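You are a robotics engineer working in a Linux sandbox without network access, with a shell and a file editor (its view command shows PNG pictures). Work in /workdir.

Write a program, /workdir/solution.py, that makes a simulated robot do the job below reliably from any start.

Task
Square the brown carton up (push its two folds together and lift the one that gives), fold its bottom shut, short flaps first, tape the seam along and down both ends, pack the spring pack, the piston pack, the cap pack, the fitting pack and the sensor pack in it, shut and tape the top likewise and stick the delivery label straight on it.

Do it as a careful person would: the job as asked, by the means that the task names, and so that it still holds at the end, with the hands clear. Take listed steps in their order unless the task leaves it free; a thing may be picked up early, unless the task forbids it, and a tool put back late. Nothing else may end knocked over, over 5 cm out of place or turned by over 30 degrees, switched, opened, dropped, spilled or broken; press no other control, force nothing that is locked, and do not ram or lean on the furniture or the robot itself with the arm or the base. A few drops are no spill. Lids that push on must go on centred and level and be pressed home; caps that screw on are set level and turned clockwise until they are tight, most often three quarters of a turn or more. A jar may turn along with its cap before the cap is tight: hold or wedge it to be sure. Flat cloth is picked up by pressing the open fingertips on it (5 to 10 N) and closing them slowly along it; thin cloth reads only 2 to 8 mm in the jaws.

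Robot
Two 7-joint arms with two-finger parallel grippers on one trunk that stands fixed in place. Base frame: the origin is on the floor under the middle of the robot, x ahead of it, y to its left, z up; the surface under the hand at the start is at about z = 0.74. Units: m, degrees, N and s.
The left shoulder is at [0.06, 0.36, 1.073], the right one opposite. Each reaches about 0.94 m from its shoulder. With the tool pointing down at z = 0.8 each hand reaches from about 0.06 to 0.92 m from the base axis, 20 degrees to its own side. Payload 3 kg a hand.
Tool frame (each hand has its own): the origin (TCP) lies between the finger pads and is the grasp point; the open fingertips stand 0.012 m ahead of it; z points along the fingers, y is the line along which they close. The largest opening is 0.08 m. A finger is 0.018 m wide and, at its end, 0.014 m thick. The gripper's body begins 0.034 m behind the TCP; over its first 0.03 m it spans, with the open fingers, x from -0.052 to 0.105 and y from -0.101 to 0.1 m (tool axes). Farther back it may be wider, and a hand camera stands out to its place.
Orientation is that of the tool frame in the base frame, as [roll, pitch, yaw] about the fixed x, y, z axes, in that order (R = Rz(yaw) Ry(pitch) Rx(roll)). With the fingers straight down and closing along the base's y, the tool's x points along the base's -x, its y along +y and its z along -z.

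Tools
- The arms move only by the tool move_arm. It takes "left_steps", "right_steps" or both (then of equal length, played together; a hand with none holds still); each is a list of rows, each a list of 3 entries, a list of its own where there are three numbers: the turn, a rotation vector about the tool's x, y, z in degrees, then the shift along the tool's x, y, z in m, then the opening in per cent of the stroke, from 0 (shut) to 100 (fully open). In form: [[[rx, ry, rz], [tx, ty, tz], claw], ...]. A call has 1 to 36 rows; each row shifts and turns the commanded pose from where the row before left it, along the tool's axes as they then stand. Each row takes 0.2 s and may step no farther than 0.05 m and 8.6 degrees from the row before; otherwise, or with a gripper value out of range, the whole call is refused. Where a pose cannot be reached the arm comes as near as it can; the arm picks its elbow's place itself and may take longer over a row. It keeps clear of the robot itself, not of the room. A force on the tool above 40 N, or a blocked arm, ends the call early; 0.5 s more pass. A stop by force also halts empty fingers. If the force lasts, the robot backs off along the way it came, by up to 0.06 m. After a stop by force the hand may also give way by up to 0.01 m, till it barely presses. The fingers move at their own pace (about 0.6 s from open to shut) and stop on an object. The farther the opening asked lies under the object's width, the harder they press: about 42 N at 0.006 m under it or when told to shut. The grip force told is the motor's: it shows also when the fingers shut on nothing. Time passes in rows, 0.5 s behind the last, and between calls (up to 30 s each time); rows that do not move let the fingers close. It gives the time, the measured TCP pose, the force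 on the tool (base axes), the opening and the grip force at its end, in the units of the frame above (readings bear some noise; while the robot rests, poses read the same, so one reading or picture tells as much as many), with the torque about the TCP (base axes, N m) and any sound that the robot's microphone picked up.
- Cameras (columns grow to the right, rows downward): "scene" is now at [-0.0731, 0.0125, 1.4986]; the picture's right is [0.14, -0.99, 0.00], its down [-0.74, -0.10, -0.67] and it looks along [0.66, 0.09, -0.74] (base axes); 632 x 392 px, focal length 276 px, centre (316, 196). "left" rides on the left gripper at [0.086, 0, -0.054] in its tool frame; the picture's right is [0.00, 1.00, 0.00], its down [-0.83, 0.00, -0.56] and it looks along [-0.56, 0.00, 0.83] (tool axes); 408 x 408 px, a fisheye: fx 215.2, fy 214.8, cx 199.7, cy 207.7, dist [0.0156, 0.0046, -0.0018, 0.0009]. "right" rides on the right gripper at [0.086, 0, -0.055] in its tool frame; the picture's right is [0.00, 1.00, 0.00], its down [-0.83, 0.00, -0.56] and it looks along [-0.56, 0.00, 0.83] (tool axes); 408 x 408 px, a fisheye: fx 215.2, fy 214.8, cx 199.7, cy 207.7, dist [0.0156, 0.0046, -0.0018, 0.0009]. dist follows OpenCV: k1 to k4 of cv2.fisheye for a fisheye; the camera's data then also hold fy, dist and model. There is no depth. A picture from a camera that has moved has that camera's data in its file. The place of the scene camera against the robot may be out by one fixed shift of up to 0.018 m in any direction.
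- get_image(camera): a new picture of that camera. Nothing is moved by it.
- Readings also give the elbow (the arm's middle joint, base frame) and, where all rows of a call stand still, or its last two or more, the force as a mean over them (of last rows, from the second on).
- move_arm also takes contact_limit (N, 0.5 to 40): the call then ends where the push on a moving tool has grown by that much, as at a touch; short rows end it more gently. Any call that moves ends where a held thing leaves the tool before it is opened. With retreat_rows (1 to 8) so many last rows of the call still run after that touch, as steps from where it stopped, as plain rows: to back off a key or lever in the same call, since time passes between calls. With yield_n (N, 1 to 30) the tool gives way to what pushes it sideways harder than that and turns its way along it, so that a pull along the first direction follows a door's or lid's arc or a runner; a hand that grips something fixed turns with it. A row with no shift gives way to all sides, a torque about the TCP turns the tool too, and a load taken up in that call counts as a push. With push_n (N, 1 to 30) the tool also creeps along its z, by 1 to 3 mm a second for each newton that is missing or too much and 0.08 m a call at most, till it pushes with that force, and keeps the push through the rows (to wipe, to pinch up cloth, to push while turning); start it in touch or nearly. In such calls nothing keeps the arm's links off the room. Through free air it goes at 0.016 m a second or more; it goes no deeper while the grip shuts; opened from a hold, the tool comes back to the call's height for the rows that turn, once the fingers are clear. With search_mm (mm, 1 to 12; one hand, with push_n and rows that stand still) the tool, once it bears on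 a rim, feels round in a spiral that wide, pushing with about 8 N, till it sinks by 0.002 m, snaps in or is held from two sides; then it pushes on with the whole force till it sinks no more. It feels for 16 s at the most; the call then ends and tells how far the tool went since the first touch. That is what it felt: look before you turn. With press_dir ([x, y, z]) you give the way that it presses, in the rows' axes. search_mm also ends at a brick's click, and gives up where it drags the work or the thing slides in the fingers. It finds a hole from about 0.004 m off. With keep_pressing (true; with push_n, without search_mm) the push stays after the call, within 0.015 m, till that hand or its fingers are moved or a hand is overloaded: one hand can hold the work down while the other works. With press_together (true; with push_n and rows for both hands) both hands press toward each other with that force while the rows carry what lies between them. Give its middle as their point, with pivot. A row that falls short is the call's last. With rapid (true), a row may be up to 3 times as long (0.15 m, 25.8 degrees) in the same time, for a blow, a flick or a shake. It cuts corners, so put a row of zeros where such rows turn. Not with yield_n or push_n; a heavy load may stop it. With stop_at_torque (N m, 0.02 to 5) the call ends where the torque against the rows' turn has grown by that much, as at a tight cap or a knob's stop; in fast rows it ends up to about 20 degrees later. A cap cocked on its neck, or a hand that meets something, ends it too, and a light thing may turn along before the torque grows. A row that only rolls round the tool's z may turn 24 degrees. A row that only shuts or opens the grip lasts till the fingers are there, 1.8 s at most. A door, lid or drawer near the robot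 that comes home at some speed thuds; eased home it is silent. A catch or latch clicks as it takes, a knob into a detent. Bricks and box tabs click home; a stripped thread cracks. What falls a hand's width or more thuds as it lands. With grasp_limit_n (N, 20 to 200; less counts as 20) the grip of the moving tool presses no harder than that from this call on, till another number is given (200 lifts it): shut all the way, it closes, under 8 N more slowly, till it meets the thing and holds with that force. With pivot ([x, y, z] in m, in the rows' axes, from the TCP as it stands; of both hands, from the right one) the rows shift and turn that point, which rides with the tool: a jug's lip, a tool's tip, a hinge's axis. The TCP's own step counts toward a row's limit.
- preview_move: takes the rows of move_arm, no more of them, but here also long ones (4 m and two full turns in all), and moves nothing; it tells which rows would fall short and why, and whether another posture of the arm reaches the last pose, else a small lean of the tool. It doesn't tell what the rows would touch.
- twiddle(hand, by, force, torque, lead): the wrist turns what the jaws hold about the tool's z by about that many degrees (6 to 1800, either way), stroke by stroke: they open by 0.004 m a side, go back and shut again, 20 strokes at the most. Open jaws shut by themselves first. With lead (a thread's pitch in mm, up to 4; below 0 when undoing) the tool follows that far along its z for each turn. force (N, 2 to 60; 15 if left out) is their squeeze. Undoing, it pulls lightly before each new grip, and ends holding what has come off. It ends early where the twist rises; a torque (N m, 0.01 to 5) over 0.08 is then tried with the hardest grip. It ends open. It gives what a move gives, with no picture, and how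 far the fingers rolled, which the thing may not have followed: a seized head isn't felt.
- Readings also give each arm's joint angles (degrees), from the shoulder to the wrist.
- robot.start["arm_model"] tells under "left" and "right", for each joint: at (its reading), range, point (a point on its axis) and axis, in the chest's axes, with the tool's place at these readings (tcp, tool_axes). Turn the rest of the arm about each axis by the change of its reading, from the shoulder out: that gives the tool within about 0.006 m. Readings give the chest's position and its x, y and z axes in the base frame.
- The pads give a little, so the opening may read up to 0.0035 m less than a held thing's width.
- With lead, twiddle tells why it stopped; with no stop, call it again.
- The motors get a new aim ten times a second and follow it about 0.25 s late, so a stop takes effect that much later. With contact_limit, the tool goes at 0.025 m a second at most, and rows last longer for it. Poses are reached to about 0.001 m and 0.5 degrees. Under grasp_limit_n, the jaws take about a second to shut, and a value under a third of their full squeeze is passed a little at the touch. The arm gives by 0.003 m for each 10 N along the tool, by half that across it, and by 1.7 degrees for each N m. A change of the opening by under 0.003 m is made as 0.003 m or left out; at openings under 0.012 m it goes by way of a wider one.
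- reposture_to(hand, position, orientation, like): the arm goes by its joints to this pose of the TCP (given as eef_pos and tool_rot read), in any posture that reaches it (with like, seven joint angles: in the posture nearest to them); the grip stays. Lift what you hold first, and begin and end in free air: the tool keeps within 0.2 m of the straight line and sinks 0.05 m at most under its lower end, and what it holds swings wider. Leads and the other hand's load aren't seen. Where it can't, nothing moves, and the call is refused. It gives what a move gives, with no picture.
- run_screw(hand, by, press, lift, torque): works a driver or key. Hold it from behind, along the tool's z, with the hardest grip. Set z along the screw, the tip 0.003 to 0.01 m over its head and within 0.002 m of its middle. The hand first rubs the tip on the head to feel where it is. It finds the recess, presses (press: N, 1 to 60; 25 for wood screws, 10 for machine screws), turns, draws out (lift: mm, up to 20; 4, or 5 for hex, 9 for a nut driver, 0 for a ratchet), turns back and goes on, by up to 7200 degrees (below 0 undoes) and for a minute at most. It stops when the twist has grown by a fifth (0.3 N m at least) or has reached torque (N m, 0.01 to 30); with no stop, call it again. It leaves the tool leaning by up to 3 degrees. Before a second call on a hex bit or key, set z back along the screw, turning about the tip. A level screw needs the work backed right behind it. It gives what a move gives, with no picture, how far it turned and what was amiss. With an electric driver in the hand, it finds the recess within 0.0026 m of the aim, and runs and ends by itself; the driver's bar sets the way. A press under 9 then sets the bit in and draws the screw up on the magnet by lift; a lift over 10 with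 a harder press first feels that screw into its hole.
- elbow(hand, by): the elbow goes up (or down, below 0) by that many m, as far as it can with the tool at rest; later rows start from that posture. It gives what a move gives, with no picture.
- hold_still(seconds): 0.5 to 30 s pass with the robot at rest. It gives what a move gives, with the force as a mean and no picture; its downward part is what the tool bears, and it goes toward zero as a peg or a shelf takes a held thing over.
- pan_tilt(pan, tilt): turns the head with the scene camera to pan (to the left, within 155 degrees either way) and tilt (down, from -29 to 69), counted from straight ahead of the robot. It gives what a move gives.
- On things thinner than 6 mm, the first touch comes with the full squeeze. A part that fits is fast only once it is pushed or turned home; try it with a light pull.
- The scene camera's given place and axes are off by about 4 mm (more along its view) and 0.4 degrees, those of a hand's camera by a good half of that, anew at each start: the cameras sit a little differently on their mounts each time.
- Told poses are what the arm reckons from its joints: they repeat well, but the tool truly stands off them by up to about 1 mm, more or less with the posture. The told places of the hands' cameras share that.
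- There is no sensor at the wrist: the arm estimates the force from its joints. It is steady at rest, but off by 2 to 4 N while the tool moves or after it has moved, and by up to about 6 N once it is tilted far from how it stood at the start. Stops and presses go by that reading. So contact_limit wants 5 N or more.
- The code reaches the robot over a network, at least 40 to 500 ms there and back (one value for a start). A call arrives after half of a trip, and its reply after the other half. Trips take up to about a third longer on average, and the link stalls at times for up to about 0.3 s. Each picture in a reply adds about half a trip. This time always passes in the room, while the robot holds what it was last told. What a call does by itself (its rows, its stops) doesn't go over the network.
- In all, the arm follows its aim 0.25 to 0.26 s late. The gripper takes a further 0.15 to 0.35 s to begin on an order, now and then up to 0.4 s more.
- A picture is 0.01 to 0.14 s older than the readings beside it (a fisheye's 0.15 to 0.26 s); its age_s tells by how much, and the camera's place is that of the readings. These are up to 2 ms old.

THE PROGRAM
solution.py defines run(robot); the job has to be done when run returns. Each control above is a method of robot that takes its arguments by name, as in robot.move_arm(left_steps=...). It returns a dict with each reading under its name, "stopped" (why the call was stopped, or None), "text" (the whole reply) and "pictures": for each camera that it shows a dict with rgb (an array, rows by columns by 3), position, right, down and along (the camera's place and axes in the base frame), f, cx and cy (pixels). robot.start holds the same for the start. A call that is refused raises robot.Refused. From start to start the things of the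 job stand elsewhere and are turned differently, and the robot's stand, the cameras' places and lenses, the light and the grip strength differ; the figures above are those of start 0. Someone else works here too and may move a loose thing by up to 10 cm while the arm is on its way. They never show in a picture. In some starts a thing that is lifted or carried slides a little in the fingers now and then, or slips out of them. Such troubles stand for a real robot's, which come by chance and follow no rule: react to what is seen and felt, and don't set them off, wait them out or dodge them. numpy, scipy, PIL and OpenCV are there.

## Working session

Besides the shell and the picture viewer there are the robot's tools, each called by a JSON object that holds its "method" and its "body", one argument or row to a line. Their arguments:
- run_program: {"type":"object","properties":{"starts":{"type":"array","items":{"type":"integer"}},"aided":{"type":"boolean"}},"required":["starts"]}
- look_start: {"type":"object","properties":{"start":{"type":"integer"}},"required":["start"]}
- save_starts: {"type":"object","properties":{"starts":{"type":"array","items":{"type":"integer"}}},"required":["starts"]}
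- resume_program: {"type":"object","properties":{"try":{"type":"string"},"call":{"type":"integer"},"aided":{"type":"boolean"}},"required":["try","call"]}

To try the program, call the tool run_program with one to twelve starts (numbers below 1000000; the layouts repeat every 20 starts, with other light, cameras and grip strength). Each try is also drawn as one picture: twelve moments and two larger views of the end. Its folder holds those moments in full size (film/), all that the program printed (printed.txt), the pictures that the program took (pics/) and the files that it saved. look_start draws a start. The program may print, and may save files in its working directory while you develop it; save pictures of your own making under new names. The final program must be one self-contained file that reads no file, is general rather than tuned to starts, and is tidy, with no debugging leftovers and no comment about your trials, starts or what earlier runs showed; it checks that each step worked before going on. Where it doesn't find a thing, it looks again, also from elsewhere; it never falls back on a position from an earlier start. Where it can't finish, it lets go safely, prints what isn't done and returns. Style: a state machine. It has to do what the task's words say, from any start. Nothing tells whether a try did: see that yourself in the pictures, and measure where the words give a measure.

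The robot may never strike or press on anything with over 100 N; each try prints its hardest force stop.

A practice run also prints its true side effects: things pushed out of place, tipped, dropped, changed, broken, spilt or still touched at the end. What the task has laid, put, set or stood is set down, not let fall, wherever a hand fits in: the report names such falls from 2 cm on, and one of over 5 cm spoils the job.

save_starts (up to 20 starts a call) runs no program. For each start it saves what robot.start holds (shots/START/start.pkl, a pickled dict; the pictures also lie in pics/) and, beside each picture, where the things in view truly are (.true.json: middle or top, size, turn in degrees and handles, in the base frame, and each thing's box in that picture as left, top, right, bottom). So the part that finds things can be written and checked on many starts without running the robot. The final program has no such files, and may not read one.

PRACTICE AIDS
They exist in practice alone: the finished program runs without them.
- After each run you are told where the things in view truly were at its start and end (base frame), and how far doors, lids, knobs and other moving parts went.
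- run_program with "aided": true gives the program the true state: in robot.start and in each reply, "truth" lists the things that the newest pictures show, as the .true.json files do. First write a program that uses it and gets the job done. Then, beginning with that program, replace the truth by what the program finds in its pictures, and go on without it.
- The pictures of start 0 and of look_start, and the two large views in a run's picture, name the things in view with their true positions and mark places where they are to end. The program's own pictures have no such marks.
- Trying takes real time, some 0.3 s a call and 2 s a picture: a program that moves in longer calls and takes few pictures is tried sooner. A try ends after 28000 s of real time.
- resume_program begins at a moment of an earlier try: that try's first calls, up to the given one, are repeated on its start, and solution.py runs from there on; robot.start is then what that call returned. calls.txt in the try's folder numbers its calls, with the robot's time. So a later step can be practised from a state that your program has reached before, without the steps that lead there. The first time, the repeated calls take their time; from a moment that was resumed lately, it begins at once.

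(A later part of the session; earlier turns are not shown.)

View /tmp/m.jpg

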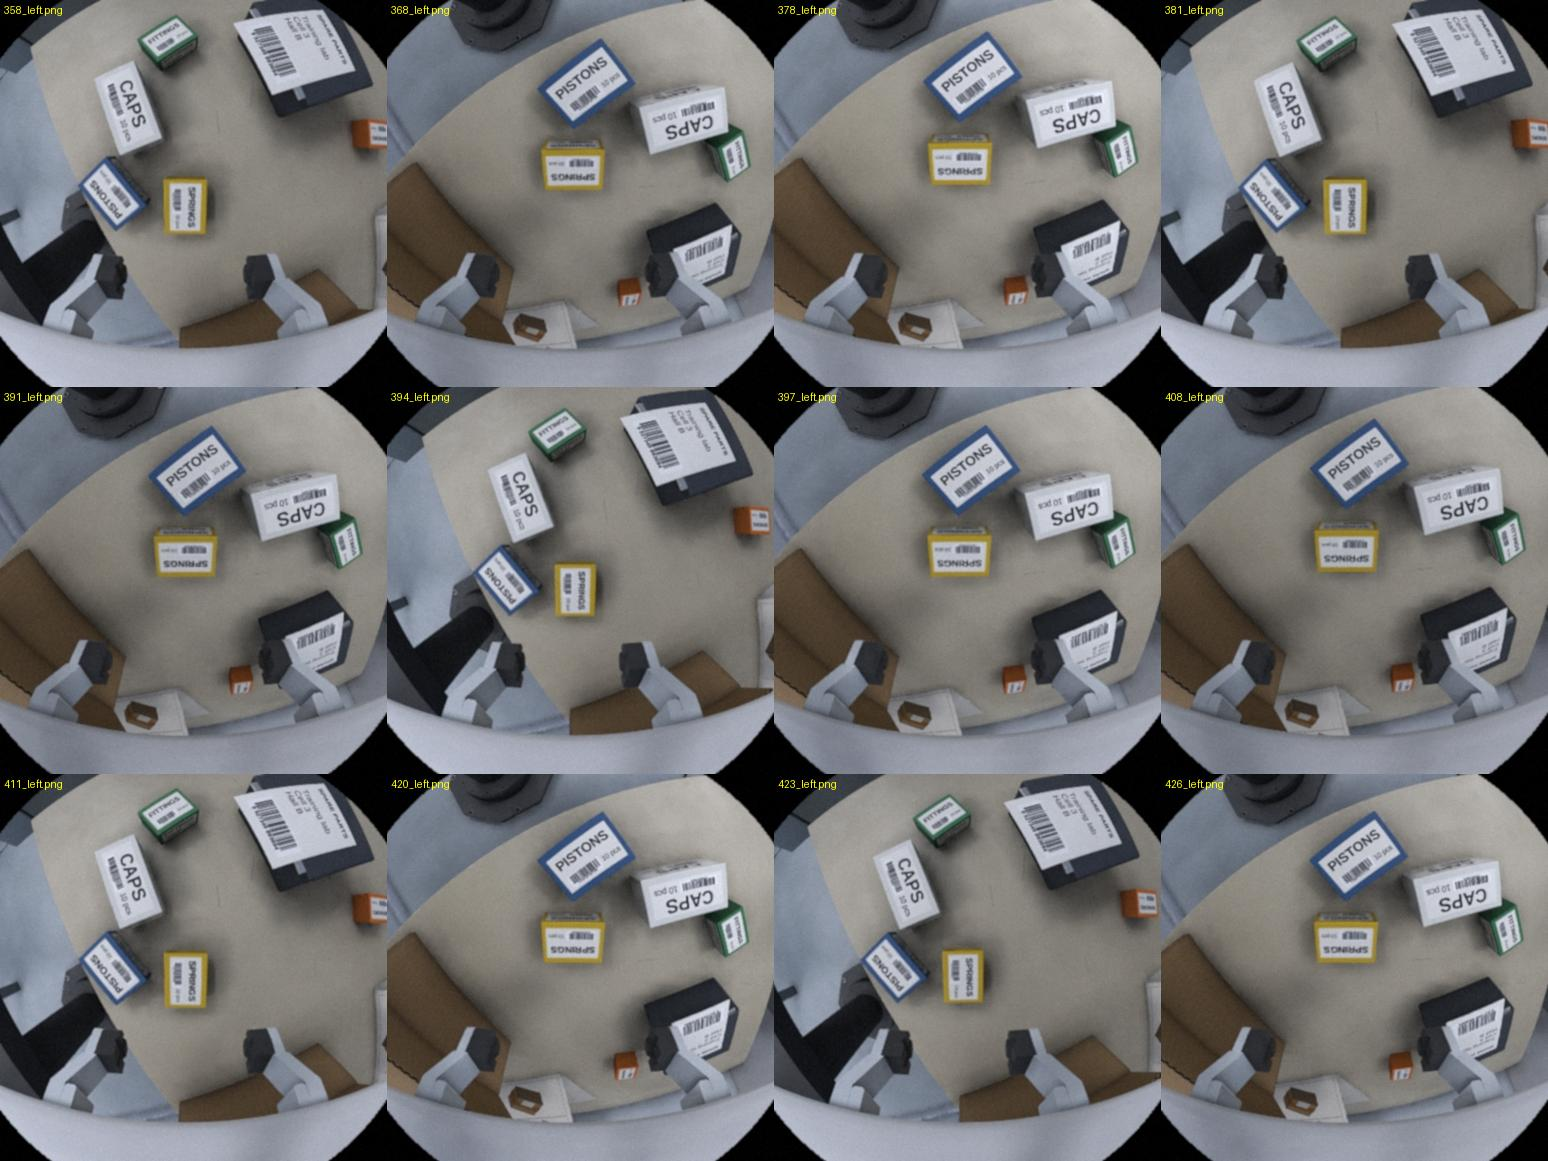

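```bash
cd /workdir && wc -l src/* && cat src/50_job*
```

```text
   338 src/00_base.py
   449 src/10_vision.py
   238 src/20_poses.py
   183 src/30_arms.py
   401 src/40_scene.py
   806 src/50_job.py
  2415 total
# ----------------------------------------------------------------- the job

STEPS = ("squaring the carton up", "folding its bottom shut", "taping its bottom", "packing",
         "folding its top shut", "taping its top", "sticking the label on")
SURVEY = (((0.57, 0.12, 1.1), (0.57, -0.28, 1.1)), ((0.72, 0.2, 1.05), (0.72, -0.45, 1.05)),
          ((0.7, -0.05, 1.07), (0.5, -0.5, 1.05)), ((0.5, 0.28, 1.05), (0.62, -0.2, 1.1)))
HOVER = 0.13                            # from this high a hand takes a last look at its target
# How often a state may be entered within one step of the job; those not named have four tries.
TRIES = {"clear": 20, "align": 14, "inspect": 14, "crease": 6, "pack": 20,
         "tape": 6, "restore_gun": 16, "check_seam": 10}
# The state with which to go on after trouble; those not named begin anew themselves.
FALLBACK = {"crack": "align", "square": "align", "stand": "align",
            "crease": "inspect", "shut": "inspect", "tape": "restore_gun", "label": "check_label"}


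class Job:
    """The state machine: each state does one step and returns the state to follow."""

    def __init__(self, robot):
        self.arms, self.scene = Arms(robot), Scene()
        self.wall, self.skew = None, FLAT_SKEW  # the carton while it lies
        self.box = None                         # and once it stands
        self.packed = []                        # the packs as they lie in it
        self.carrying = ()                      # the hands that bear a load
        self.has_gun = self.rubbed = False
        self.done = 0                           # how many of the STEPS are done
        self.entries = collections.Counter()

    def run(self, state):
        """Goes through the states; one that meets trouble lets go and begins anew."""
        while state:
            self.entries[state.__name__] += 1
            if self.entries[state.__name__] > TRIES.get(state.__name__, 4):
                break
            try:
                state = state()
            except Exception as trouble:    # whatever it was, the hands have to let go safely
                print(f"Trouble in state {state.__name__}: {trouble}")
                self.let_go()
                state = getattr(self, FALLBACK.get(state.__name__, state.__name__))
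        self.let_go()
        print("Not done: " + ", ".join(STEPS[self.done:]) if STEPS[self.done:] else "The job is done.")

    def finished(self, steps):
        if steps > self.done:
            self.done = steps
            self.entries.clear()

    # -- getting about

    def travel(self, goals, load=0.0):
        """Takes hands to their goals; an arm whose joints wind up on the way is unwound and goes on."""
        arms = self.arms
        for tries_left in (2, 1, 0):
            try:
                return arms.move({hand: self.scene.route(hand, arms.aims[hand], goal, load)
                                  for hand, goal in goals.items()})
            except Trouble:
                if not tries_left or not arms.short or arms.lost_hold:
                    raise
                for hand in arms.short:
                    arms.reposture(hand, arms.easy_posture[hand], 1.08)

    def go(self, hand, goal, load=0.0):
        self.travel({hand: goal}, load)

    def go_both(self, goal):
        """Takes both hands to the poses that a function gives for each side."""
        self.travel({hand: goal(SIDE[hand]) for hand in HANDS})

    def go_alone(self, hand, goal):
        """Takes one hand to a pose and the other one out of its way."""
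        self.go_both(lambda side: goal if side == SIDE[hand] else aside_pose(side))

    def feel_way(self, hand, pose, name):
        """Goes the last stretch to a grasp gently."""
        if self.arms.lead(hand, pose, contact_limit=10) and deviation(self.arms.aims[hand], pose)[0] > 0.004:
            raise Trouble(f"the fingers met something on their way to the {name}")

    def let_go(self):
        """Sets down whatever the hands bear, opens them and lifts them clear."""
        arms = self.arms
        for step in (self.return_gun, self.lower_load, self.release,
                     *(functools.partial(self.go, hand, aside_pose(SIDE[hand])) for hand in ("left", "right", "left"))):
            try:
                step()
            except (Trouble, arms.robot.Refused) as trouble:
                print(f"Trouble in letting go: {trouble}")

    def lower_load(self):
        hands, self.carrying = self.carrying, ()
        if hands and not self.arms.lost_hold and all(self.arms.opening(hand) > 0.0015 for hand in hands):
            drop = min(self.arms.aims[hand].at[2] for hand in hands) - TABLE - 0.02
            self.arms.move({hand: [self.arms.aims[hand].shifted(-drop * Z)] for hand in hands}, contact_limit=7)

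    def release(self):
        arms = self.arms
        for hand in HANDS:
            if arms.aims[hand].opening < arms.opening(hand) - 0.002:
                arms.jaws([hand], min(OPEN, arms.opening(hand) + 0.012))
        arms.move({hand: [arms.aims[hand].backed(0.03 * (arms.aims[hand].at[2] < 1.03))] for hand in HANDS}, step=0.015)

    # -- looking

    def look_round(self, places):
        self.travel({hand: Pose(vec(*at), DOWN, OPEN) for hand, at in zip(HANDS, places)})
        return self.arms.look(*HANDS)

    def see_carton(self, faces, guess, shapes, spread):
        """Looks at the carton from both sides and fits a model to it; if need be, from elsewhere too."""
        views = []
        for viewpoint in (guess, guess._replace(yaw=guess.yaw - 25), guess._replace(yaw=guess.yaw + 25)):
            self.go_both(lambda side: park_pose(viewpoint, side))
            for hand in HANDS:
                self.arms.ease(hand)
            views += self.arms.look(*HANDS)
            for view, block in itertools.product(views[-2:], self.scene.clutter()):
                view.hide(block.faces(), 0)
            spot, values, quality = find_carton(views, faces, guess, shapes, spread)
            if quality > 0.65:
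                self.scene.carton = spot, faces(spot, *values)
                return spot, values
        raise Trouble("the carton was not found")

    def expect_lying(self, wall, skew):
        self.wall, self.skew = wall, skew
        self.scene.carton = wall, lying_faces(wall, skew)

    def see_lying(self):
        shapes = [[skew] for skew in (self.skew, 6, 30, 52, 75)]
        self.wall, (skew,) = self.see_carton(lying_faces, self.wall, shapes, [15])
        self.skew = max(skew, FLAT_SKEW)

    def expect_box(self, **changes):
        self.box = self.box._replace(**changes)
        self.scene.carton = self.box.spot, self.box.faces()

    def see_box(self, **changes):
        self.expect_box(**changes)
        upright = self.box.upright
        shapes = [self.box[2:], (80, 0, 0, 0, 0), (90, -45, -45, 20, 20), (90, 40, 40, 86, 86), (90, 90, 90, 90, 90)]
        spot, angles = self.see_carton(lambda s, *a: Standing(s, upright, *a).faces(), self.box.spot, shapes,
                                       (8, 14, 14, 14, 14))
        self.box = Standing(spot, upright, angles[0], *np.clip(angles[1:], -90, 90))

    def see_pack(self, hand, pack):
        """Looks at a pack from where the hand is and, if need be, from higher up."""
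        if not self.scene.find_packs(self.arms.look(hand), [pack.name]):
            self.arms.lead(hand, self.arms.aims[hand].shifted(0.08 * Z))
            if not self.scene.find_packs(self.arms.look(hand), [pack.name]):
                self.scene.packs[pack.name] = pack.at(None)
                raise Trouble(f"the {pack.name} is not where it was")
        return self.scene.packs[pack.name]

    def find_lost_packs(self):
        """Looks round for the packs whose places are not known, and closely at what might be them."""
        scene, views = self.scene, []

        def lost():
            return [name for name, pack in scene.packs.items() if not pack.spot]
        for places in SURVEY:
            if not lost():
                return
            views += self.look_round(places)
            scene.find_packs(views, lost())
            for name in lost() * (len(views) > 2):
                for pose in scene.close_looks(views, scene.packs[name]):
                    self.go_alone("left", pose)
                    if scene.find_packs(self.arms.look("left"), [name]):
                        break
        if lost():
            raise Trouble(f"the {lost()[0]} was not found")

    # -- handling packs

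    def pick(self, pack, grasp):
        """Takes a pack with the left hand; None if it turns out to lie elsewhere."""
        self.go_alone("left", pack_grasp(pack, *grasp).shifted(HOVER * Z))
        seen = self.see_pack("left", pack)
        if not seen.spot.is_near(pack.spot, 0.008, 8) or seen.height != pack.height:
            return None
        pose = pack_grasp(seen, *grasp)
        self.scene.upset.add(pack.name)
        self.arms.lead("left", pose.shifted(0.03 * Z))
        self.feel_way("left", pose, pack.name)
        self.arms.grip(["left"], gripped_size(pack, grasp[0]) - 0.001, 0.005, 30)
        self.scene.packs[pack.name] = pack.at(None)
        self.carrying = ("left",)
        self.arms.lead("left", self.arms.aims["left"].shifted(0.02 * Z), step=0.01)
        return seen

    def restage(self, pack, grasp, moved):
        if not self.pick(pack, grasp):
            return
        pose = pack_grasp(moved, *grasp)
        self.go("left", pose.opened(None).shifted(0.025 * Z), pack.height)
        self.arms.lead("left", pose.opened(None).shifted(-0.001 * Z), contact_limit=7)
        self.arms.jaws(["left"], pose.opening)
        self.carrying = ()
        self.scene.packs[pack.name] = moved
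        self.scene.upset.discard(pack.name)
        self.arms.lead("left", pose.shifted(HOVER * Z))
        self.see_pack("left", moved)

    def drag(self, pack, hand, pose, shift):
        self.go_alone(hand, pose.shifted(HOVER * Z))
        error = self.see_pack(hand, pack).spot.point() - pack.spot.point()
        if np.linalg.norm(error) > 0.008:
            return
        pose = self.press(hand, pose.shifted(error))
        self.arms.lead(hand, pose.shifted(shift), step=0.01)
        self.scene.packs[pack.name] = pack.shifted(error + shift)
        self.arms.lead(hand, pose.shifted(shift + HOVER * Z))
        self.see_pack(hand, self.scene.packs[pack.name])

    def press(self, hand, pose):
        """Lowers the hand on what it should touch at the pose and presses on it lightly."""
        self.arms.lead(hand, pose.shifted(0.015 * Z))
        if not self.arms.lead(hand, pose.shifted(-0.007 * Z), contact_limit=6):
            raise Trouble("the fingers found nothing to press on")
        pose = pose.at_height(self.arms.aims[hand].at[2] - 0.003)
        self.arms.lead(hand, pose)
        return pose

    def make_room(self, packs, zones):
        """Moves one of the packs out of the way; False if none can be moved."""
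        scene = self.scene
        plans = itertools.chain(
            ((self.restage, pack, scene.staging(pack, zones, True)) for pack in packs),
            ((self.drag, pack, scene.drag(pack)) for pack in packs
             if not grasps(pack, scene.obstacles(pack.name), False)),
            ((self.restage, pack, scene.staging(pack, zones, False)) for pack in packs if intrudes(pack, zones)))
        for act, pack, plan in plans:
            if plan:
                act(pack, *plan)
                return True
        return False

    def free(self, pack):
        """Moves the pack that is to be packed next, or else its neighbours, so that the hand gets at it."""
        zones = self.scene.work_zones()[-1:]
        around = [Block(pack.spot, span(0.14), span(0.23), (0, 0.001))]
        neighbours = [other for other in self.scene.packs.values() if other != pack and intrudes(other, around)]
        if not self.make_room([pack], zones) and not self.make_room(neighbours, around + zones):
            raise Trouble(f"the hand cannot get at the {pack.name}")

    # -- states: making room

    def survey(self):
        """Finds the things on the table and plans where to work."""
        views = []
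        for places in SURVEY:
            views += self.look_round(places)
            if len(views) > 2 and self.scene.survey(views):
                self.wall = wall_spot(self.scene.carton[0])
                return self.clear
        raise Trouble("not all things were found")

    def clear(self):
        """Moves the packs that lie where the carton is to be worked on, one each time."""
        self.find_lost_packs()
        scene, zones = self.scene, self.scene.work_zones()
        if self.make_room([pack for pack in scene.packs.values() if scene.in_the_way(pack, zones)], zones):
            return self.clear
        return self.align

    def align(self):
        """Looks how far the lying carton is open; if it is flat, slides it to where it has room."""
        self.see_lying()
        if self.skew > 60:
            return self.stand
        goal, flat = self.scene.opening, flat_spot(self.wall)
        leeway = self.entries["align"]
        if self.skew > 25 or flat.is_near(goal, 0.005 * leeway, 1.5 * leeway):
            return self.square if self.skew > 7 else self.crack
        self.go_alone("right", flat_press(flat, 0.03))
        rise = self.press("right", flat_press(flat, 0)).at[2] - flat_press(flat, 0).at[2]
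        self.arms.lead("right", *(flat_press(spot, rise) for spot in spots_between(flat, goal, 8)), step=0.01)
        self.expect_lying(wall_spot(goal), self.skew)
        return self.align

    # -- states: erecting the carton

    def crack(self):
        """Pushes the two folds together and lifts the one that gives."""
        wall, arms = self.wall, self.arms

        def hands(skew, depth, standoff=0.0):
            return lambda side: fold_stop(wall, 2, standoff) if side > 0 else fold_push(wall, skew, depth)
        self.go_both(lambda side: hands(2, -0.007, 0.006)(side).shifted(0.025 * Z))
        arms.lead_both(lambda side: [hands(2, -0.007, 0.006)(side)], step=0.01)
        for way in (((2, 0.015), (2, 0.026)), ((2.5, 0.026), (3, 0.026), (4, 0.026), (6, 0.026)),
                    ((10, 0.022), (20, 0.014), (30, 0.008), (45, 0.005), (30, 0), (15, 0), (10, -0.01))):
            arms.lead_both(lambda side: [hands(*stage)(side) for stage in way], step=0.006)
        arms.lead("left", fold_stop(wall, 2, 0.006))
        self.expect_lying(wall, 12)
        return self.align

    def square(self):
        """Raises the fold and bends the carton over past square, so that it stays open."""
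        wall, skew, arms = self.wall, self.skew, self.arms

        def hands(angle, standoff, push, gap):
            return lambda side: fold_stop(wall, angle, standoff) if side > 0 else fold_nest(wall, angle, push, gap)
        self.go_both(lambda side: hands(skew, 0.008, -0.015, 0.006)(side).shifted(0.025 * Z))
< truncated lines 314-525 >
...d side > 0 and min(scene.gun_margins(gun_grasp(gun).opened(0.05))) > 0.01:
            self.take_gun(gun)
            self.return_gun()
        elif not edgewise and margin > 0.008:
            self.relay_gun(gun, side, toward)
        else:
            pose, shifts = scene.gun_tipping(gun, side) if edgewise else scene.gun_drag(gun, side)
            self.go("right", pose.shifted(0.03 * Z))
            pose = self.press("right", pose)
            arms.lead("right", *map(pose.shifted, shifts), pose.shifted(shifts[-1] + 0.05 * Z), step=0.01)
        return self.restore_gun

    def roll(self, step, *stations, slack=0.0):
        """Leads the gun's roller through stations, given as (along the seam, over the flaps, lean)."""
        fine = [stations[0]] + [station for a, b in zip(stations, stations[1:])
                                for station in np.linspace(a, b, 2 + int(abs(a[2] - b[2]) / 8))[1:]]
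        way = [roller_pose(self.box.spot, self.box.upright, *station, slack) for station in fine]
        self.arms.lead("right", *way, step=step)

    def tape_far_end(self):
        """Presses the tape's end on the far wall till it is heard to come off the roll, and runs it up.

        The gun gives way in the jaws; the weaker they are, the farther the roller is led into the wall.
        """
        touching = LENGTH / 2 + CARD + ROLLER_RADIUS
        push = np.interp(self.arms.grip_force("right"), [20, 40], [0.028, 0.014]) + 0.005 * self.entries["strips"]
        for depth, gun_lean in ((0.044, 16), (0.042, 13), (0.039, 13), (0.035, 10)):
            lean = gun_lean + math.degrees(push / ROLLER[0])
            self.roll(0.02, (0.142, -depth, gun_lean))
            self.roll(0.004, *[(touching - push, -depth, lean)] * 3)
            if "rip" in self.arms.heard:
                self.roll(0.005, (touching - push - 0.004, -0.002, lean), (touching - push, 0.004, lean),
                          (0.123, 0.01, lean), (0.124, 0.021, 8))
                return
            push += 0.004
        raise Trouble("the tape does not stick")

    def tape(self):
        """Runs the tape up the far end, along the seam and down the near end, and parts it there."""
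        self.slide_box(self.scene.taping)
        box, upright, arms = self.box.spot, self.box.upright, self.arms
        gun, *lie = self.see_gun()
        if not self.scene.gun_in_place(gun, *lie):
            return self.restore_gun
        arms.swing_out()
        self.go("left", seam_hold(box, upright, 0.075))
        arms.lead("left", *(seam_hold(box, upright, rise) for rise in (0.055, 0.04, 0.025, 0.012, -0.008)), step=0.007)
        self.take_gun(gun)
        self.skim(self.beside_box())
        arms.lead("right", self.beside_box(), step=0.03)
        self.roll(0.03, (0.1, 0.04, 8), (0.147, 0.03, 15), (0.145, -0.01, 15))
        arms.resync("right")
        self.tape_far_end()
        self.roll(0.005, *[(0.113, 0.021, 8)] * 2)
        arms.resync("right")
        arms.bear_down("right", 0.026, 0.005)
        slack = arms.aims["right"].at[2] - roller_pose(box, upright, 0.113, 0.007, 8).at[2]
        roll = functools.partial(self.roll, slack=slack)
        roll(0.005, (0.05, 0.007, 8))
        arms.lead("left", seam_hold(box, upright, 0.012).shifted(0.02 * Z),
                  edge_hold(box, upright, 0.03).shifted(0.04 * box.left), edge_hold(box, upright, 0.01))
        arms.lead("left", edge_hold(box, upright, -0.01), step=0.005)
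        roll(0.008, (-0.1, 0.007, 20), (-0.123, 0.007, 20), (-0.144, 0.008, 40))
        roll(0.016, (-0.144, 0.008, 40), (-0.142, -0.012, 82))
        roll(0.004, (-0.13, -0.012, 82), (-0.13, -0.012, 82), (-0.13, -0.045, 82))
        roll(0.016, (-0.145, -0.042, 82), (-0.155, -0.055, 40))
        self.entries["strips"] += 1
        arms.lead("right", arms.aims["right"].shifted(-0.14 * box.left), step=0.02)
        arms.lead("left", edge_hold(box, upright, 0.04))
        self.return_gun()
        self.expect_box(left=90, right=90, near=90, far=90)
        return self.check_seam

    def check_seam(self):
        """Looks whether the tape holds the flaps shut and runs down both ends."""
        self.see_box()
        box, upright, views = self.box.spot, self.box.upright, []
        if min(self.box.left, self.box.right) < 70:
            return self.tape
        self.go("left", aside_pose(1))
        for pose in end_views(box, upright):
            self.go("right", within_reach("right", pose))
            views += self.arms.look("right")
        self.go("right", park_pose(box, -1))
        if min(tape_cover(views, box, upright)) < (0.92 if self.entries["strips"] < 3 else 0.7):
            return self.tape
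        self.finished(6 if upright else 3)
        return self.label if upright else self.turn_over

    def turn_over(self):
        """Tips the box onto its far end and on onto its taped bottom, held between both hands."""
        if self.entries["turn_over"] > 1:
            self.see_box()
        self.slide_box(self.scene.work)
        box, goal = self.box.spot, self.scene.work
        self.roll_box(box, goal, -180, (-0.045, 0.165), (0.05, 0.1685), 0.247)
        self.roll_box(goal, goal, -90, (-0.022, 0.1685), (0.045, 0.092), 0.205)
        self.arms.lead_both(lambda side: [squeeze_pose(goal.point(0.045, 0, 0.1), goal, side, 0, 0.03)])
        self.box = Standing(goal, True)
        return self.splay

    def roll_box(self, now, goal, roll, grip, landing, height):
        """A quarter turn; the grip and its landing are given as (along, height)."""
        arms = self.arms

        def hold(side, spot, place, angle, gap=-0.009):
            return squeeze_pose(spot.point(place[0], 0, place[1]), spot, side, angle, gap)
        if roll == -180:
            self.go_both(lambda side: hold(side, now, grip, roll, 0.03))
        arms.lead_both(lambda side: [hold(side, now, grip, roll, 0.012)], step=0.02)
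        arms.lead_both(lambda side: [hold(side, now, grip, roll)] * 3, step=0.007)
        if (arms.force("left") - arms.force("right")) @ now.left < 16:
            raise Trouble("the hands do not feel the box between them")
        self.carrying = HANDS
        angles = sweep(0, 90, 6)
        places = [(grip[0] + (landing[0] - grip[0]) * angle / 90, height) for angle in angles]
        arms.lead_both(lambda side: [hold(side, now, (grip[0], height), roll)]
                       + [hold(side, goal, place, roll + angle) for place, angle in zip(places, angles)]
                       + [hold(side, goal, (landing[0], landing[1] + 0.012), roll + 90)], step=0.02)
        arms.lead_both(lambda side: [hold(side, goal, landing, roll + 90, gap) for gap in (-0.009, 0.012)], step=0.004)
        self.carrying = ()

    # -- states: packing and labelling

    def pack(self):
        """Puts the next pack in the box."""
        scene, box = self.scene, self.box.spot
        if not scene.packs:
            self.finished(4)
            return self.inspect
        if self.packed and self.entries["repack"] < 3 and regrasp(box, self.packed):
            return self.repack
        pack = next(iter(scene.packs.values()))
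        floors = {2 * CARD, *(other.top for other in self.packed)}
        fallen_in = [way._replace(floor=floor) for way in pack.ways_to_lie() for floor in floors]
        if not pack.spot and self.see_packed(fallen_in):
            return self.pack
        self.find_lost_packs()
        pack = scene.packs[pack.name]
        ways = grasps(pack, scene.obstacles(pack.name), True)
        if not ways:
            self.free(pack)
            return self.pack
        stations = packing_way(box, pack, self.packed)
        if not stations:
            print(f"There is no room in the box for the {pack.name}.")
            return None
        if self.pick(pack, ways[0]):
            over_box = packing_pose(box, pack, *stations[0]).at_height(TABLE + HINGE[True] + pack.height)
            self.go("left", over_box, pack.height)
            self.stow(pack, stations)
        return self.pack

    def repack(self):
        """Takes up again a pack that has come down too soon, and brings it to its place."""
        arms, box = self.arms, self.box.spot
        pose = regrasp(box, self.packed)
        self.go_alone("left", pose.at_height(TABLE + 0.2))
        arms.lead("left", pose.shifted(0.03 * Z), step=0.02)
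        pack = self.packed.pop()._replace(spot=None, floor=0.0)
        self.scene.packs = {pack.name: pack, **self.scene.packs}
        self.feel_way("left", pose, pack.name)
        arms.grip(["left"], pack.width - 0.001, 0.005, 30)
        self.carrying = ("left",)
        arms.lead("left", arms.aims["left"].shifted(0.035 * Z), step=0.01)
        self.stow(pack, packing_way(box, pack, self.packed) or [(0.0, -0.012, 2 * CARD)])
        return self.pack

    def stow(self, pack, stations):
        """Leads the held pack along its way in the box, again and a little higher if it catches, and lets it go."""
        arms, box = self.arms, self.box.spot
        way = [packing_pose(box, pack, *station) for station in stations]
        arms.lead("left", way[0].shifted(0.03 * Z), step=0.015)
        for rise in (0.0, 0.007):
            arms.lead("left", *(pose.shifted(rise * Z) for pose in way), contact_limit=12)
            if deviation(arms.aims["left"], way[-1])[0] < 0.015:
                break
        if arms.aims["left"].at[2] > way[-1].at[2] + 0.03:
            raise Trouble(f"the {pack.name} does not go into the box")
        arms.jaws(["left"], pack.width + 0.009)
        self.carrying = ()
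        arms.lead("left", arms.aims["left"].shifted(0.025 * Z), way[0].at_height(TABLE + 0.2), step=0.02)
        lying = landed(box, pack, *stations[-1])
        if not self.see_packed([lying]):
            self.note_packed(lying)

    def see_packed(self, ways):
        """Looks into the box for a pack that lies in one of these ways, and for where the others are now."""
        box = self.box.spot
        self.go_alone("left", inspecting_pose(box))
        view = self.arms.look("left")[0]
        if len(self.packed) < len(PUSHES):
            self.packed = [find_packed(view, [other], box, []) or other for other in self.packed]
        pack = find_packed(view, ways, box, self.packed)
        if pack:
            under = [other.top for other in self.packed if other.block().clearance(pack.spot.point()[None]) < 0]
            self.note_packed(pack._replace(floor=max([min(pack.floor, 2 * CARD)] + under)))
        return bool(pack)

    def note_packed(self, pack):
        self.packed.append(pack)
        del self.scene.packs[pack.name]

    def take_label(self):
        """Slips a finger under the label's free end, shuts the jaws on it and peels it off."""
        scene, arms = self.scene, self.arms
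        views = []
        for azimuth in (180, 140, 220):
            self.go_alone("left", watching(scene.label.point(0, 0, FEEDER[2]), scene.label.yaw + azimuth, 10, 0.15))
            views += arms.look("left")
            label = find_label(views, scene.area, scene.label)
            if label:
                break
        else:
            raise Trouble("the label was not found")
        scene.label = label

        def jaw(forward, up, opening):
            return label_jaw(label, FEEDER[2], forward, up, 50, opening)
        self.go("left", jaw(-0.06, -0.01, 0.04))
        slipping_under = ((-0.0265, -0.012), (-0.0265, 0.003), (-0.013, 0.023), (-0.01, 0.012))
        arms.lead("left", *(jaw(*at, 0.04) for at in slipping_under), step=0.005)
        shutting = (0.032, 0.024, 0.016, 0.008, 0, 0, 0, 0)
        arms.lead("left", *(jaw(-0.01, 0.012, opening) for opening in shutting), grasp_limit_n=20)
        peeling = ((-0.02, 0.025), (-0.045, 0.05), (-0.075, 0.08), (-0.115, 0.12))
        arms.lead("left", *(jaw(*at, 0) for at in peeling), step=0.008)

    def see_held_label(self, middle):
        """Looks from the right how the label hangs in the left hand, about that middle."""
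        arms, views = self.arms, []
        arms.swing_out()
        for azimuth in (-56, -40, -75):
            self.go("right", within_reach("right", watching(middle, self.box.spot.yaw + azimuth, 15, 0.2)))
            views += arms.look("right")
            views[-1].hide(hand_faces(arms.pose("left"), finger_parts(0.0)))
            slip = find_held_label(views, arms.pose("left"))
            if slip is not None:
                return slip * (abs(slip) > (0.004, 0.004, 2.5))
        raise Trouble("the label is not in the hand")

    def label(self):
        """Lays the label on one half of the top and rubs it down."""
        self.slide_box(self.scene.work)
        arms, height = self.arms, HINGE[True] + CARD
        goal = label_spot(self.box.spot)
        self.take_label()
        arms.ease("left")
        self.go("left", label_jaw(goal, height, 0.024, 0.115, 55, 0.0), 0.11)
        across, out, twist = self.see_held_label(goal.point(0.035, 0, height + 0.075))

        def jaw(forward, up, opening=0.0):
            at, axes, _ = label_jaw(goal, height, forward, up, 55, opening)
            return placing(vec(across, 0, max(out, 0)), at, axes @ turn(Y, -twist), opening)
        arms.lead("left", jaw(0.024, 0.1), jaw(0.024, 0.076), jaw(-0.003, 0.033), jaw(-0.009, 0.0127), step=0.006)
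        self.go("right", label_press(goal, height + 0.012, 0.043, 45).backed(0.04))
        arms.lead("right", *(label_press(goal, height + rise, 0.043, 45) for rise in (0.012, -0.003)), step=0.008)
        arms.lead("left", *(jaw(-0.009, 0.0127, opening) for opening in (0.01, 0.02, 0.03, 0.03, 0.03)))
        arms.lead("left", jaw(-0.03, 0.0127, 0.03), jaw(-0.06, 0.03, 0.03), step=0.006)
        arms.lead("left", jaw(-0.06, 0.04, 0.03).shifted(0.16 * goal.left))
        self.go("left", aside_pose(1))
        arms.lead("right", label_press(goal, height + 0.02, 0.043, 45))
        self.rub(goal)
        return self.check_label

    def rub(self, label):
        """Presses each of the label's panels down."""
        heights = HINGE[True] + CARD + vec(0.02, 0.005, 0.002, 0, -0.002, -0.0035, -0.0035, -0.0035, 0.02)
        for along in (LABEL_PANEL, 0.0, -LABEL_PANEL):
            self.arms.lead("right", *(label_press(label, height, along, 10) for height in heights), step=0.008)
        self.rubbed = True

    def check_label(self):
        """Looks whether the label lies on the box, and straight."""
        self.see_box()
        goal = label_spot(self.box.spot)
        stuck = find_label_on(self.arms.look("right"), goal, HINGE[True] + CARD)
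        if not stuck:
            return self.label
        if not self.rubbed:
            self.go_alone("right", label_press(stuck, HINGE[True] + 0.04, LABEL_PANEL, 10))
            self.rub(stuck)
            return self.check_label
        if abs(stuck.yaw - goal.yaw) < 8:
            self.finished(7)
        return None


def run(robot):
    job = Job(robot)
    job.run(job.survey)
```

```bash
cd /workdir && sed -n 312,528p src/50_job.py
```

```text
        arms.lead("left", away, away.at_height(1.05), aside_pose(1))

        def bent(angle):
            slid = wall.shifted(-wall.left * np.interp(angle, [120, 133], [0, 0.025]))
            gap, roll = np.interp(angle, [95, 120], [-0.008, -0.002]), np.interp(angle, [110, 133], [15, 9])
            return fold_nest(slid, angle, 0.003, gap, roll)
        arms.lead("right", *map(bent, sweep(90, 133, 3)))
        arms.lead("right", bent(133).shifted(0.1 * Z - 0.08 * wall.left), step=0.01)
        self.expect_lying(wall.shifted(-0.025 * wall.left), 73)
        return self.align

    def stand(self):
        """Lifts the open sleeve by a bottom flap and stands it up, bottom uppermost."""
        wall, skew, arms, goal = self.wall, self.skew, self.arms, self.scene.work
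        grip = hoist_pose(wall, skew)
        self.go_alone("left", grip.backed(0.05))
        arms.lead("left", grip, step=0.02)
        arms.grip(["left"], CARD, 0.002, 60)
        self.carrying = ("left",)
        standing = hanging_pose(goal, skew)
        way = [Pose(grip.at + (standing.at - grip.at) * angle / 90, turn(wall.left, angle) @ grip.axes)
               .at_height(TABLE + 0.24 * sin(angle) + 0.16 * cos(angle) + 0.045) for angle in range(0, 91, 15)]
        arms.lead("left", *way, standing.shifted(0.045 * Z), standing.shifted(0.02 * Z), step=0.025)
        arms.lead("left", standing, step=0.005)
        arms.jaws(["left"], 0.04)
        self.carrying = ()
        self.box = Standing(goal, False, skew)
        return self.splay

    def splay(self):
        """Holds the carton square by its long flaps and bends these out of the short ones' way."""
        self.see_box()
        box, arms, goal = self.box, self.arms, self.scene.work

        def pinch(side, angle, spot=goal, skew=90.0, lift=0.0):
            return pinch_pose(spot, box.upright, side, angle, skew, lift)

        def bend(first, last):
            arms.lead_both(lambda side: [pinch(side, angle, lift=np.interp(-angle, [42, 80], [0, 0.08]) * box.upright)
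                                         for angle in sweep(first, last, 5)])
        first = {1: min(box.left, 0), -1: min(box.right, 0)}
        self.go_both(lambda side: pinch(side, first[side], box.spot, box.skew).opened(0.05).backed(0.045))
        if arms.lead_both(lambda side: [pinch(side, first[side], box.spot, box.skew)], contact_limit=12):
            raise Trouble("the fingers met the edge of a long flap")
        arms.grip(HANDS, CARD, 0.002, 60)
        self.carrying = HANDS
        arms.lead_both(lambda side: [pinch(side, first[side], spot, box.skew + (90 - box.skew) * k / 4)
                                     for k, spot in enumerate(spots_between(box.spot, goal, 4), 1)], step=0.01)
        if not box.upright or not box.is_splayed():
            bend(max(first.values()), -90)
            if not box.upright:
                arms.wait(8)
            bend(-90, -42)
            first = {1: -42, -1: -42}
        arms.jaws(HANDS, 0.03)
        self.carrying = ()
        arms.lead_both(lambda side: [pinch(side, first[side]).backed(0.06)])
        self.expect_box(spot=goal, skew=90, left=first[1], right=first[-1])
        return self.inspect

    def inspect(self):
        """Looks at the open carton and names what it needs next."""
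        self.see_box()
        box, goal = self.box, self.scene.work
        if abs(box.skew - 90) > 6 or not box.is_splayed() or not box.spot.is_near(goal, 0.025, 6):
            return self.splay
        self.finished(1)
        if box.upright and self.scene.packs:
            return self.pack
        return self.crease if min(box.near, box.far) < 30 else self.shut

    # -- states: shutting and taping

    def crease(self):
        """Presses on a short flap's edge, which keeps the carton from sliding, and draws it inward."""
        box, upright = self.box.spot, self.box.upright
        end, first = (1, self.box.far) if self.box.far < 30 else (-1, self.box.near)
        first *= first > 10
        edge = short_flap_pose(box, upright, end, first)
        self.go_alone("right", edge.shifted(0.02 * Z))
        depth = self.press("right", edge).at[2] - edge.at[2] - 0.001
        way = [short_flap_pose(box, upright, end, angle, depth + np.interp(angle, [10, 40], [0, 0.003]))
               for angle in (first, *sweep(first, 92, 5))]
        if self.arms.lead("right", *way, contact_limit=25):
            raise Trouble("the fingers slipped off the short flap")
        way = [short_flap_pose(box, upright, end, angle, 0.002) for angle in sweep(92, 44, 8)]
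        self.arms.lead("right", *way, way[-1].shifted(0.03 * Z), step=0.02)
        self.expect_box(**{"far" if end > 0 else "near": 44})
        return self.inspect

    def shut(self):
        """Holds the short flaps down and folds the long ones over them."""
        box, upright, arms = self.box.spot, self.box.upright, self.arms

        def long_flap(side, angles, standoff=0.0):
            return [long_flap_pose(box, upright, side, angle, standoff) for angle in angles]
        under = {side: long_flap(side, [angle], 0.018)[0] for side, angle in ((1, self.box.left), (-1, self.box.right))}
        hold = functools.partial(short_flaps_hold, box, upright)
        self.travel({"left": under[1].shifted(0.05 * box.left), "right": hold(0.11)})
        arms.move({"left": [under[1]], "right": [hold(0.06)]})
        arms.lead("right", hold(0.001), step=0.006)
        arms.bear_down("right", 0.011, 0.0055)
        arms.lead("left", *long_flap(1, sweep(self.box.left, 69, 6)), step=0.012)
        arms.lead("right", hold(0.006).backed(0.01), hold(0.002).backed(0.09), step=0.02)
        arms.lead("left", *long_flap(1, sweep(69, 90, 7)), step=0.012)
        if arms.force("left")[2] < 4:
            raise Trouble("the left flap got away")
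        outside = under[-1].shifted(-0.05 * box.left)
        arms.lead("right", outside.at_height(arms.aims["right"].at[2] + 0.03), outside, under[-1])
        arms.lead("right", *long_flap(-1, sweep(self.box.right, 90, 7)), step=0.012)
        arms.wait(2)
        arms.lead_both(lambda side: long_flap(side, sweep(90, 35, 10)) + long_flap(side, [30], 0.02), step=0.02)
        self.see_box(left=40, right=40, near=86, far=86)
        if min(self.box.left, self.box.right) < 20:
            raise Trouble("a long flap did not stay folded")
        self.finished(5 if upright else 2)
        return self.tape

    def slide_box(self, goal):
        """Slides and turns the box between both hands."""
        for _ in range(3):
            now, upright = self.box.spot, self.box.upright
            if now.is_near(goal, 0.012, 4):
                return
            self.arms.swing_out()
            self.go_both(lambda side: hug_pose(now, upright, side, 0.012))
            way = [now, *spots_between(now, goal, 8)]
            self.arms.lead_both(lambda side: [hug_pose(spot, upright, side, -0.003) for spot in way]
                                + [hug_pose(goal, upright, side, 0.012)], step=0.01)
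            self.see_box(spot=goal)
        raise Trouble("the box did not slide to its place")

    def see_gun(self):
        """Looks for the gun at its place and all round; returns its spot, its side and whether it is on edge."""
        home, views = self.scene.gun, []
        for offset in ((0, 0, 0.17), (-0.03, -0.03, 0.33), (0.12, 0.03, 0.3), (0.03, 0.25, 0.34)):
            self.go("right", gun_grasp(home).opened(0.05).shifted(vec(*offset)))
            views += self.arms.look("right")
            gun, *lie = find_gun(views, home)
            if gun and not self.scene.gun_in_place(gun, *lie):
                self.go("right", within_reach("right", Pose(gun.point(-0.05, 0, 0.28), DOWN)))
                views += self.arms.look("right")
                gun, *lie = find_gun(views, gun)
            if gun:
                return gun, *lie
        raise Trouble("the tape gun was not found")

    def take_handle(self, pose, force):
        arms = self.arms
        self.go("right", pose.shifted(0.04 * Z))
        self.feel_way("right", pose, "tape gun")
        arms.grip(["right"], 0.022, 0.003, force)

    def take_gun(self, gun):
        self.take_handle(gun_grasp(gun).opened(0.05), 200)
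        self.has_gun = True
        self.arms.lead("right", skimming(gun_grasp(gun)), step=0.005)

    def skim(self, goal):
        """Takes the gun to a pose, keeping it close to the table."""
        start = self.arms.aims["right"]
        way = between("right", start, goal, steps_needed("right", start, goal, 0.02))
        self.arms.lead("right", *map(skimming, way))

    def beside_box(self):
        return roller_pose(self.box.spot, self.box.upright, 0.0, 0.04, 8).shifted(-0.2 * self.box.spot.left)

    def return_gun(self):
        """Brings the gun, if the hand still holds it, back to its place."""
        arms, held, self.has_gun = self.arms, self.has_gun, False
        if held and arms.opening("right") > 0.012:
            if arms.aims["right"].at[2] > skimming(arms.aims["right"]).at[2] + 0.005:
                arms.lead("right", arms.aims["right"].at_height(self.beside_box().at[2] + 0.02), self.beside_box(),
                          skimming(self.beside_box()), step=0.03)
            pose = gun_grasp(self.scene.gun)
            self.skim(pose)
            arms.lead("right", pose.shifted(-0.002 * Z), contact_limit=9)
            arms.jaws(["right"], 0.05)
            arms.lead("right", pose.shifted(HOVER * Z))

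    def relay_gun(self, gun, side, toward):
        """Lets the gun swing down from a light grip on its end, and lays it in its place, head first."""
        arms, home = self.arms, self.scene.gun
        self.take_handle(gun_end_grasp(gun, side, toward), 20)
        self.carrying = ("right",)
        arms.lead("right", arms.aims["right"].at_height(TABLE + 0.325), step=0.012)
        goal = gun_end_grasp(home, 1, toward * side).opened(None)
        hanging = Pose(goal.at + 0.165 * home.along, turn(home.left, -35) @ goal.axes)
        self.go("right", hanging.at_height(TABLE + 0.325), 0.3)
        arms.lead("right", hanging.at_height(TABLE + 0.25), contact_limit=6)
        length = arms.aims["right"].at[2] - TABLE - 0.001
        way = [hanging.shifted(-length * sin(angle) * home.along)
               .at_height(TABLE + length * cos(angle) + 0.029 * sin(angle)) for angle in sweep(0, 34, 3)]
        arms.lead("right", *way, goal.shifted(0.001 * Z), step=0.012)
        arms.jaws(["right"], 0.05)
        self.carrying = ()
        arms.lead("right", goal.shifted(HOVER * Z))

    def restore_gun(self):
        """Brings a gun that has slipped from the fingers back to its place, a step each time."""
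        scene, arms = self.scene, self.arms
        gun, side, edgewise = self.see_gun()
        if scene.gun_in_place(gun, side, edgewise):
            return self.check_seam
        toward, margin = scene.gun_end(gun, side)
        if not edgewise and side > 0 and min(scene.gun_margins(gun_grasp(gun).opened(0.05))) > 0.01:
            self.take_gun(gun)
            self.return_gun()
        elif not edgewise and margin > 0.008:
            self.relay_gun(gun, side, toward)
        else:
            pose, shifts = scene.gun_tipping(gun, side) if edgewise else scene.gun_drag(gun, side)
            self.go("right", pose.shifted(0.03 * Z))
            pose = self.press("right", pose)
            arms.lead("right", *map(pose.shifted, shifts), pose.shifted(shifts[-1] + 0.05 * Z), step=0.01)
        return self.restore_gun
```

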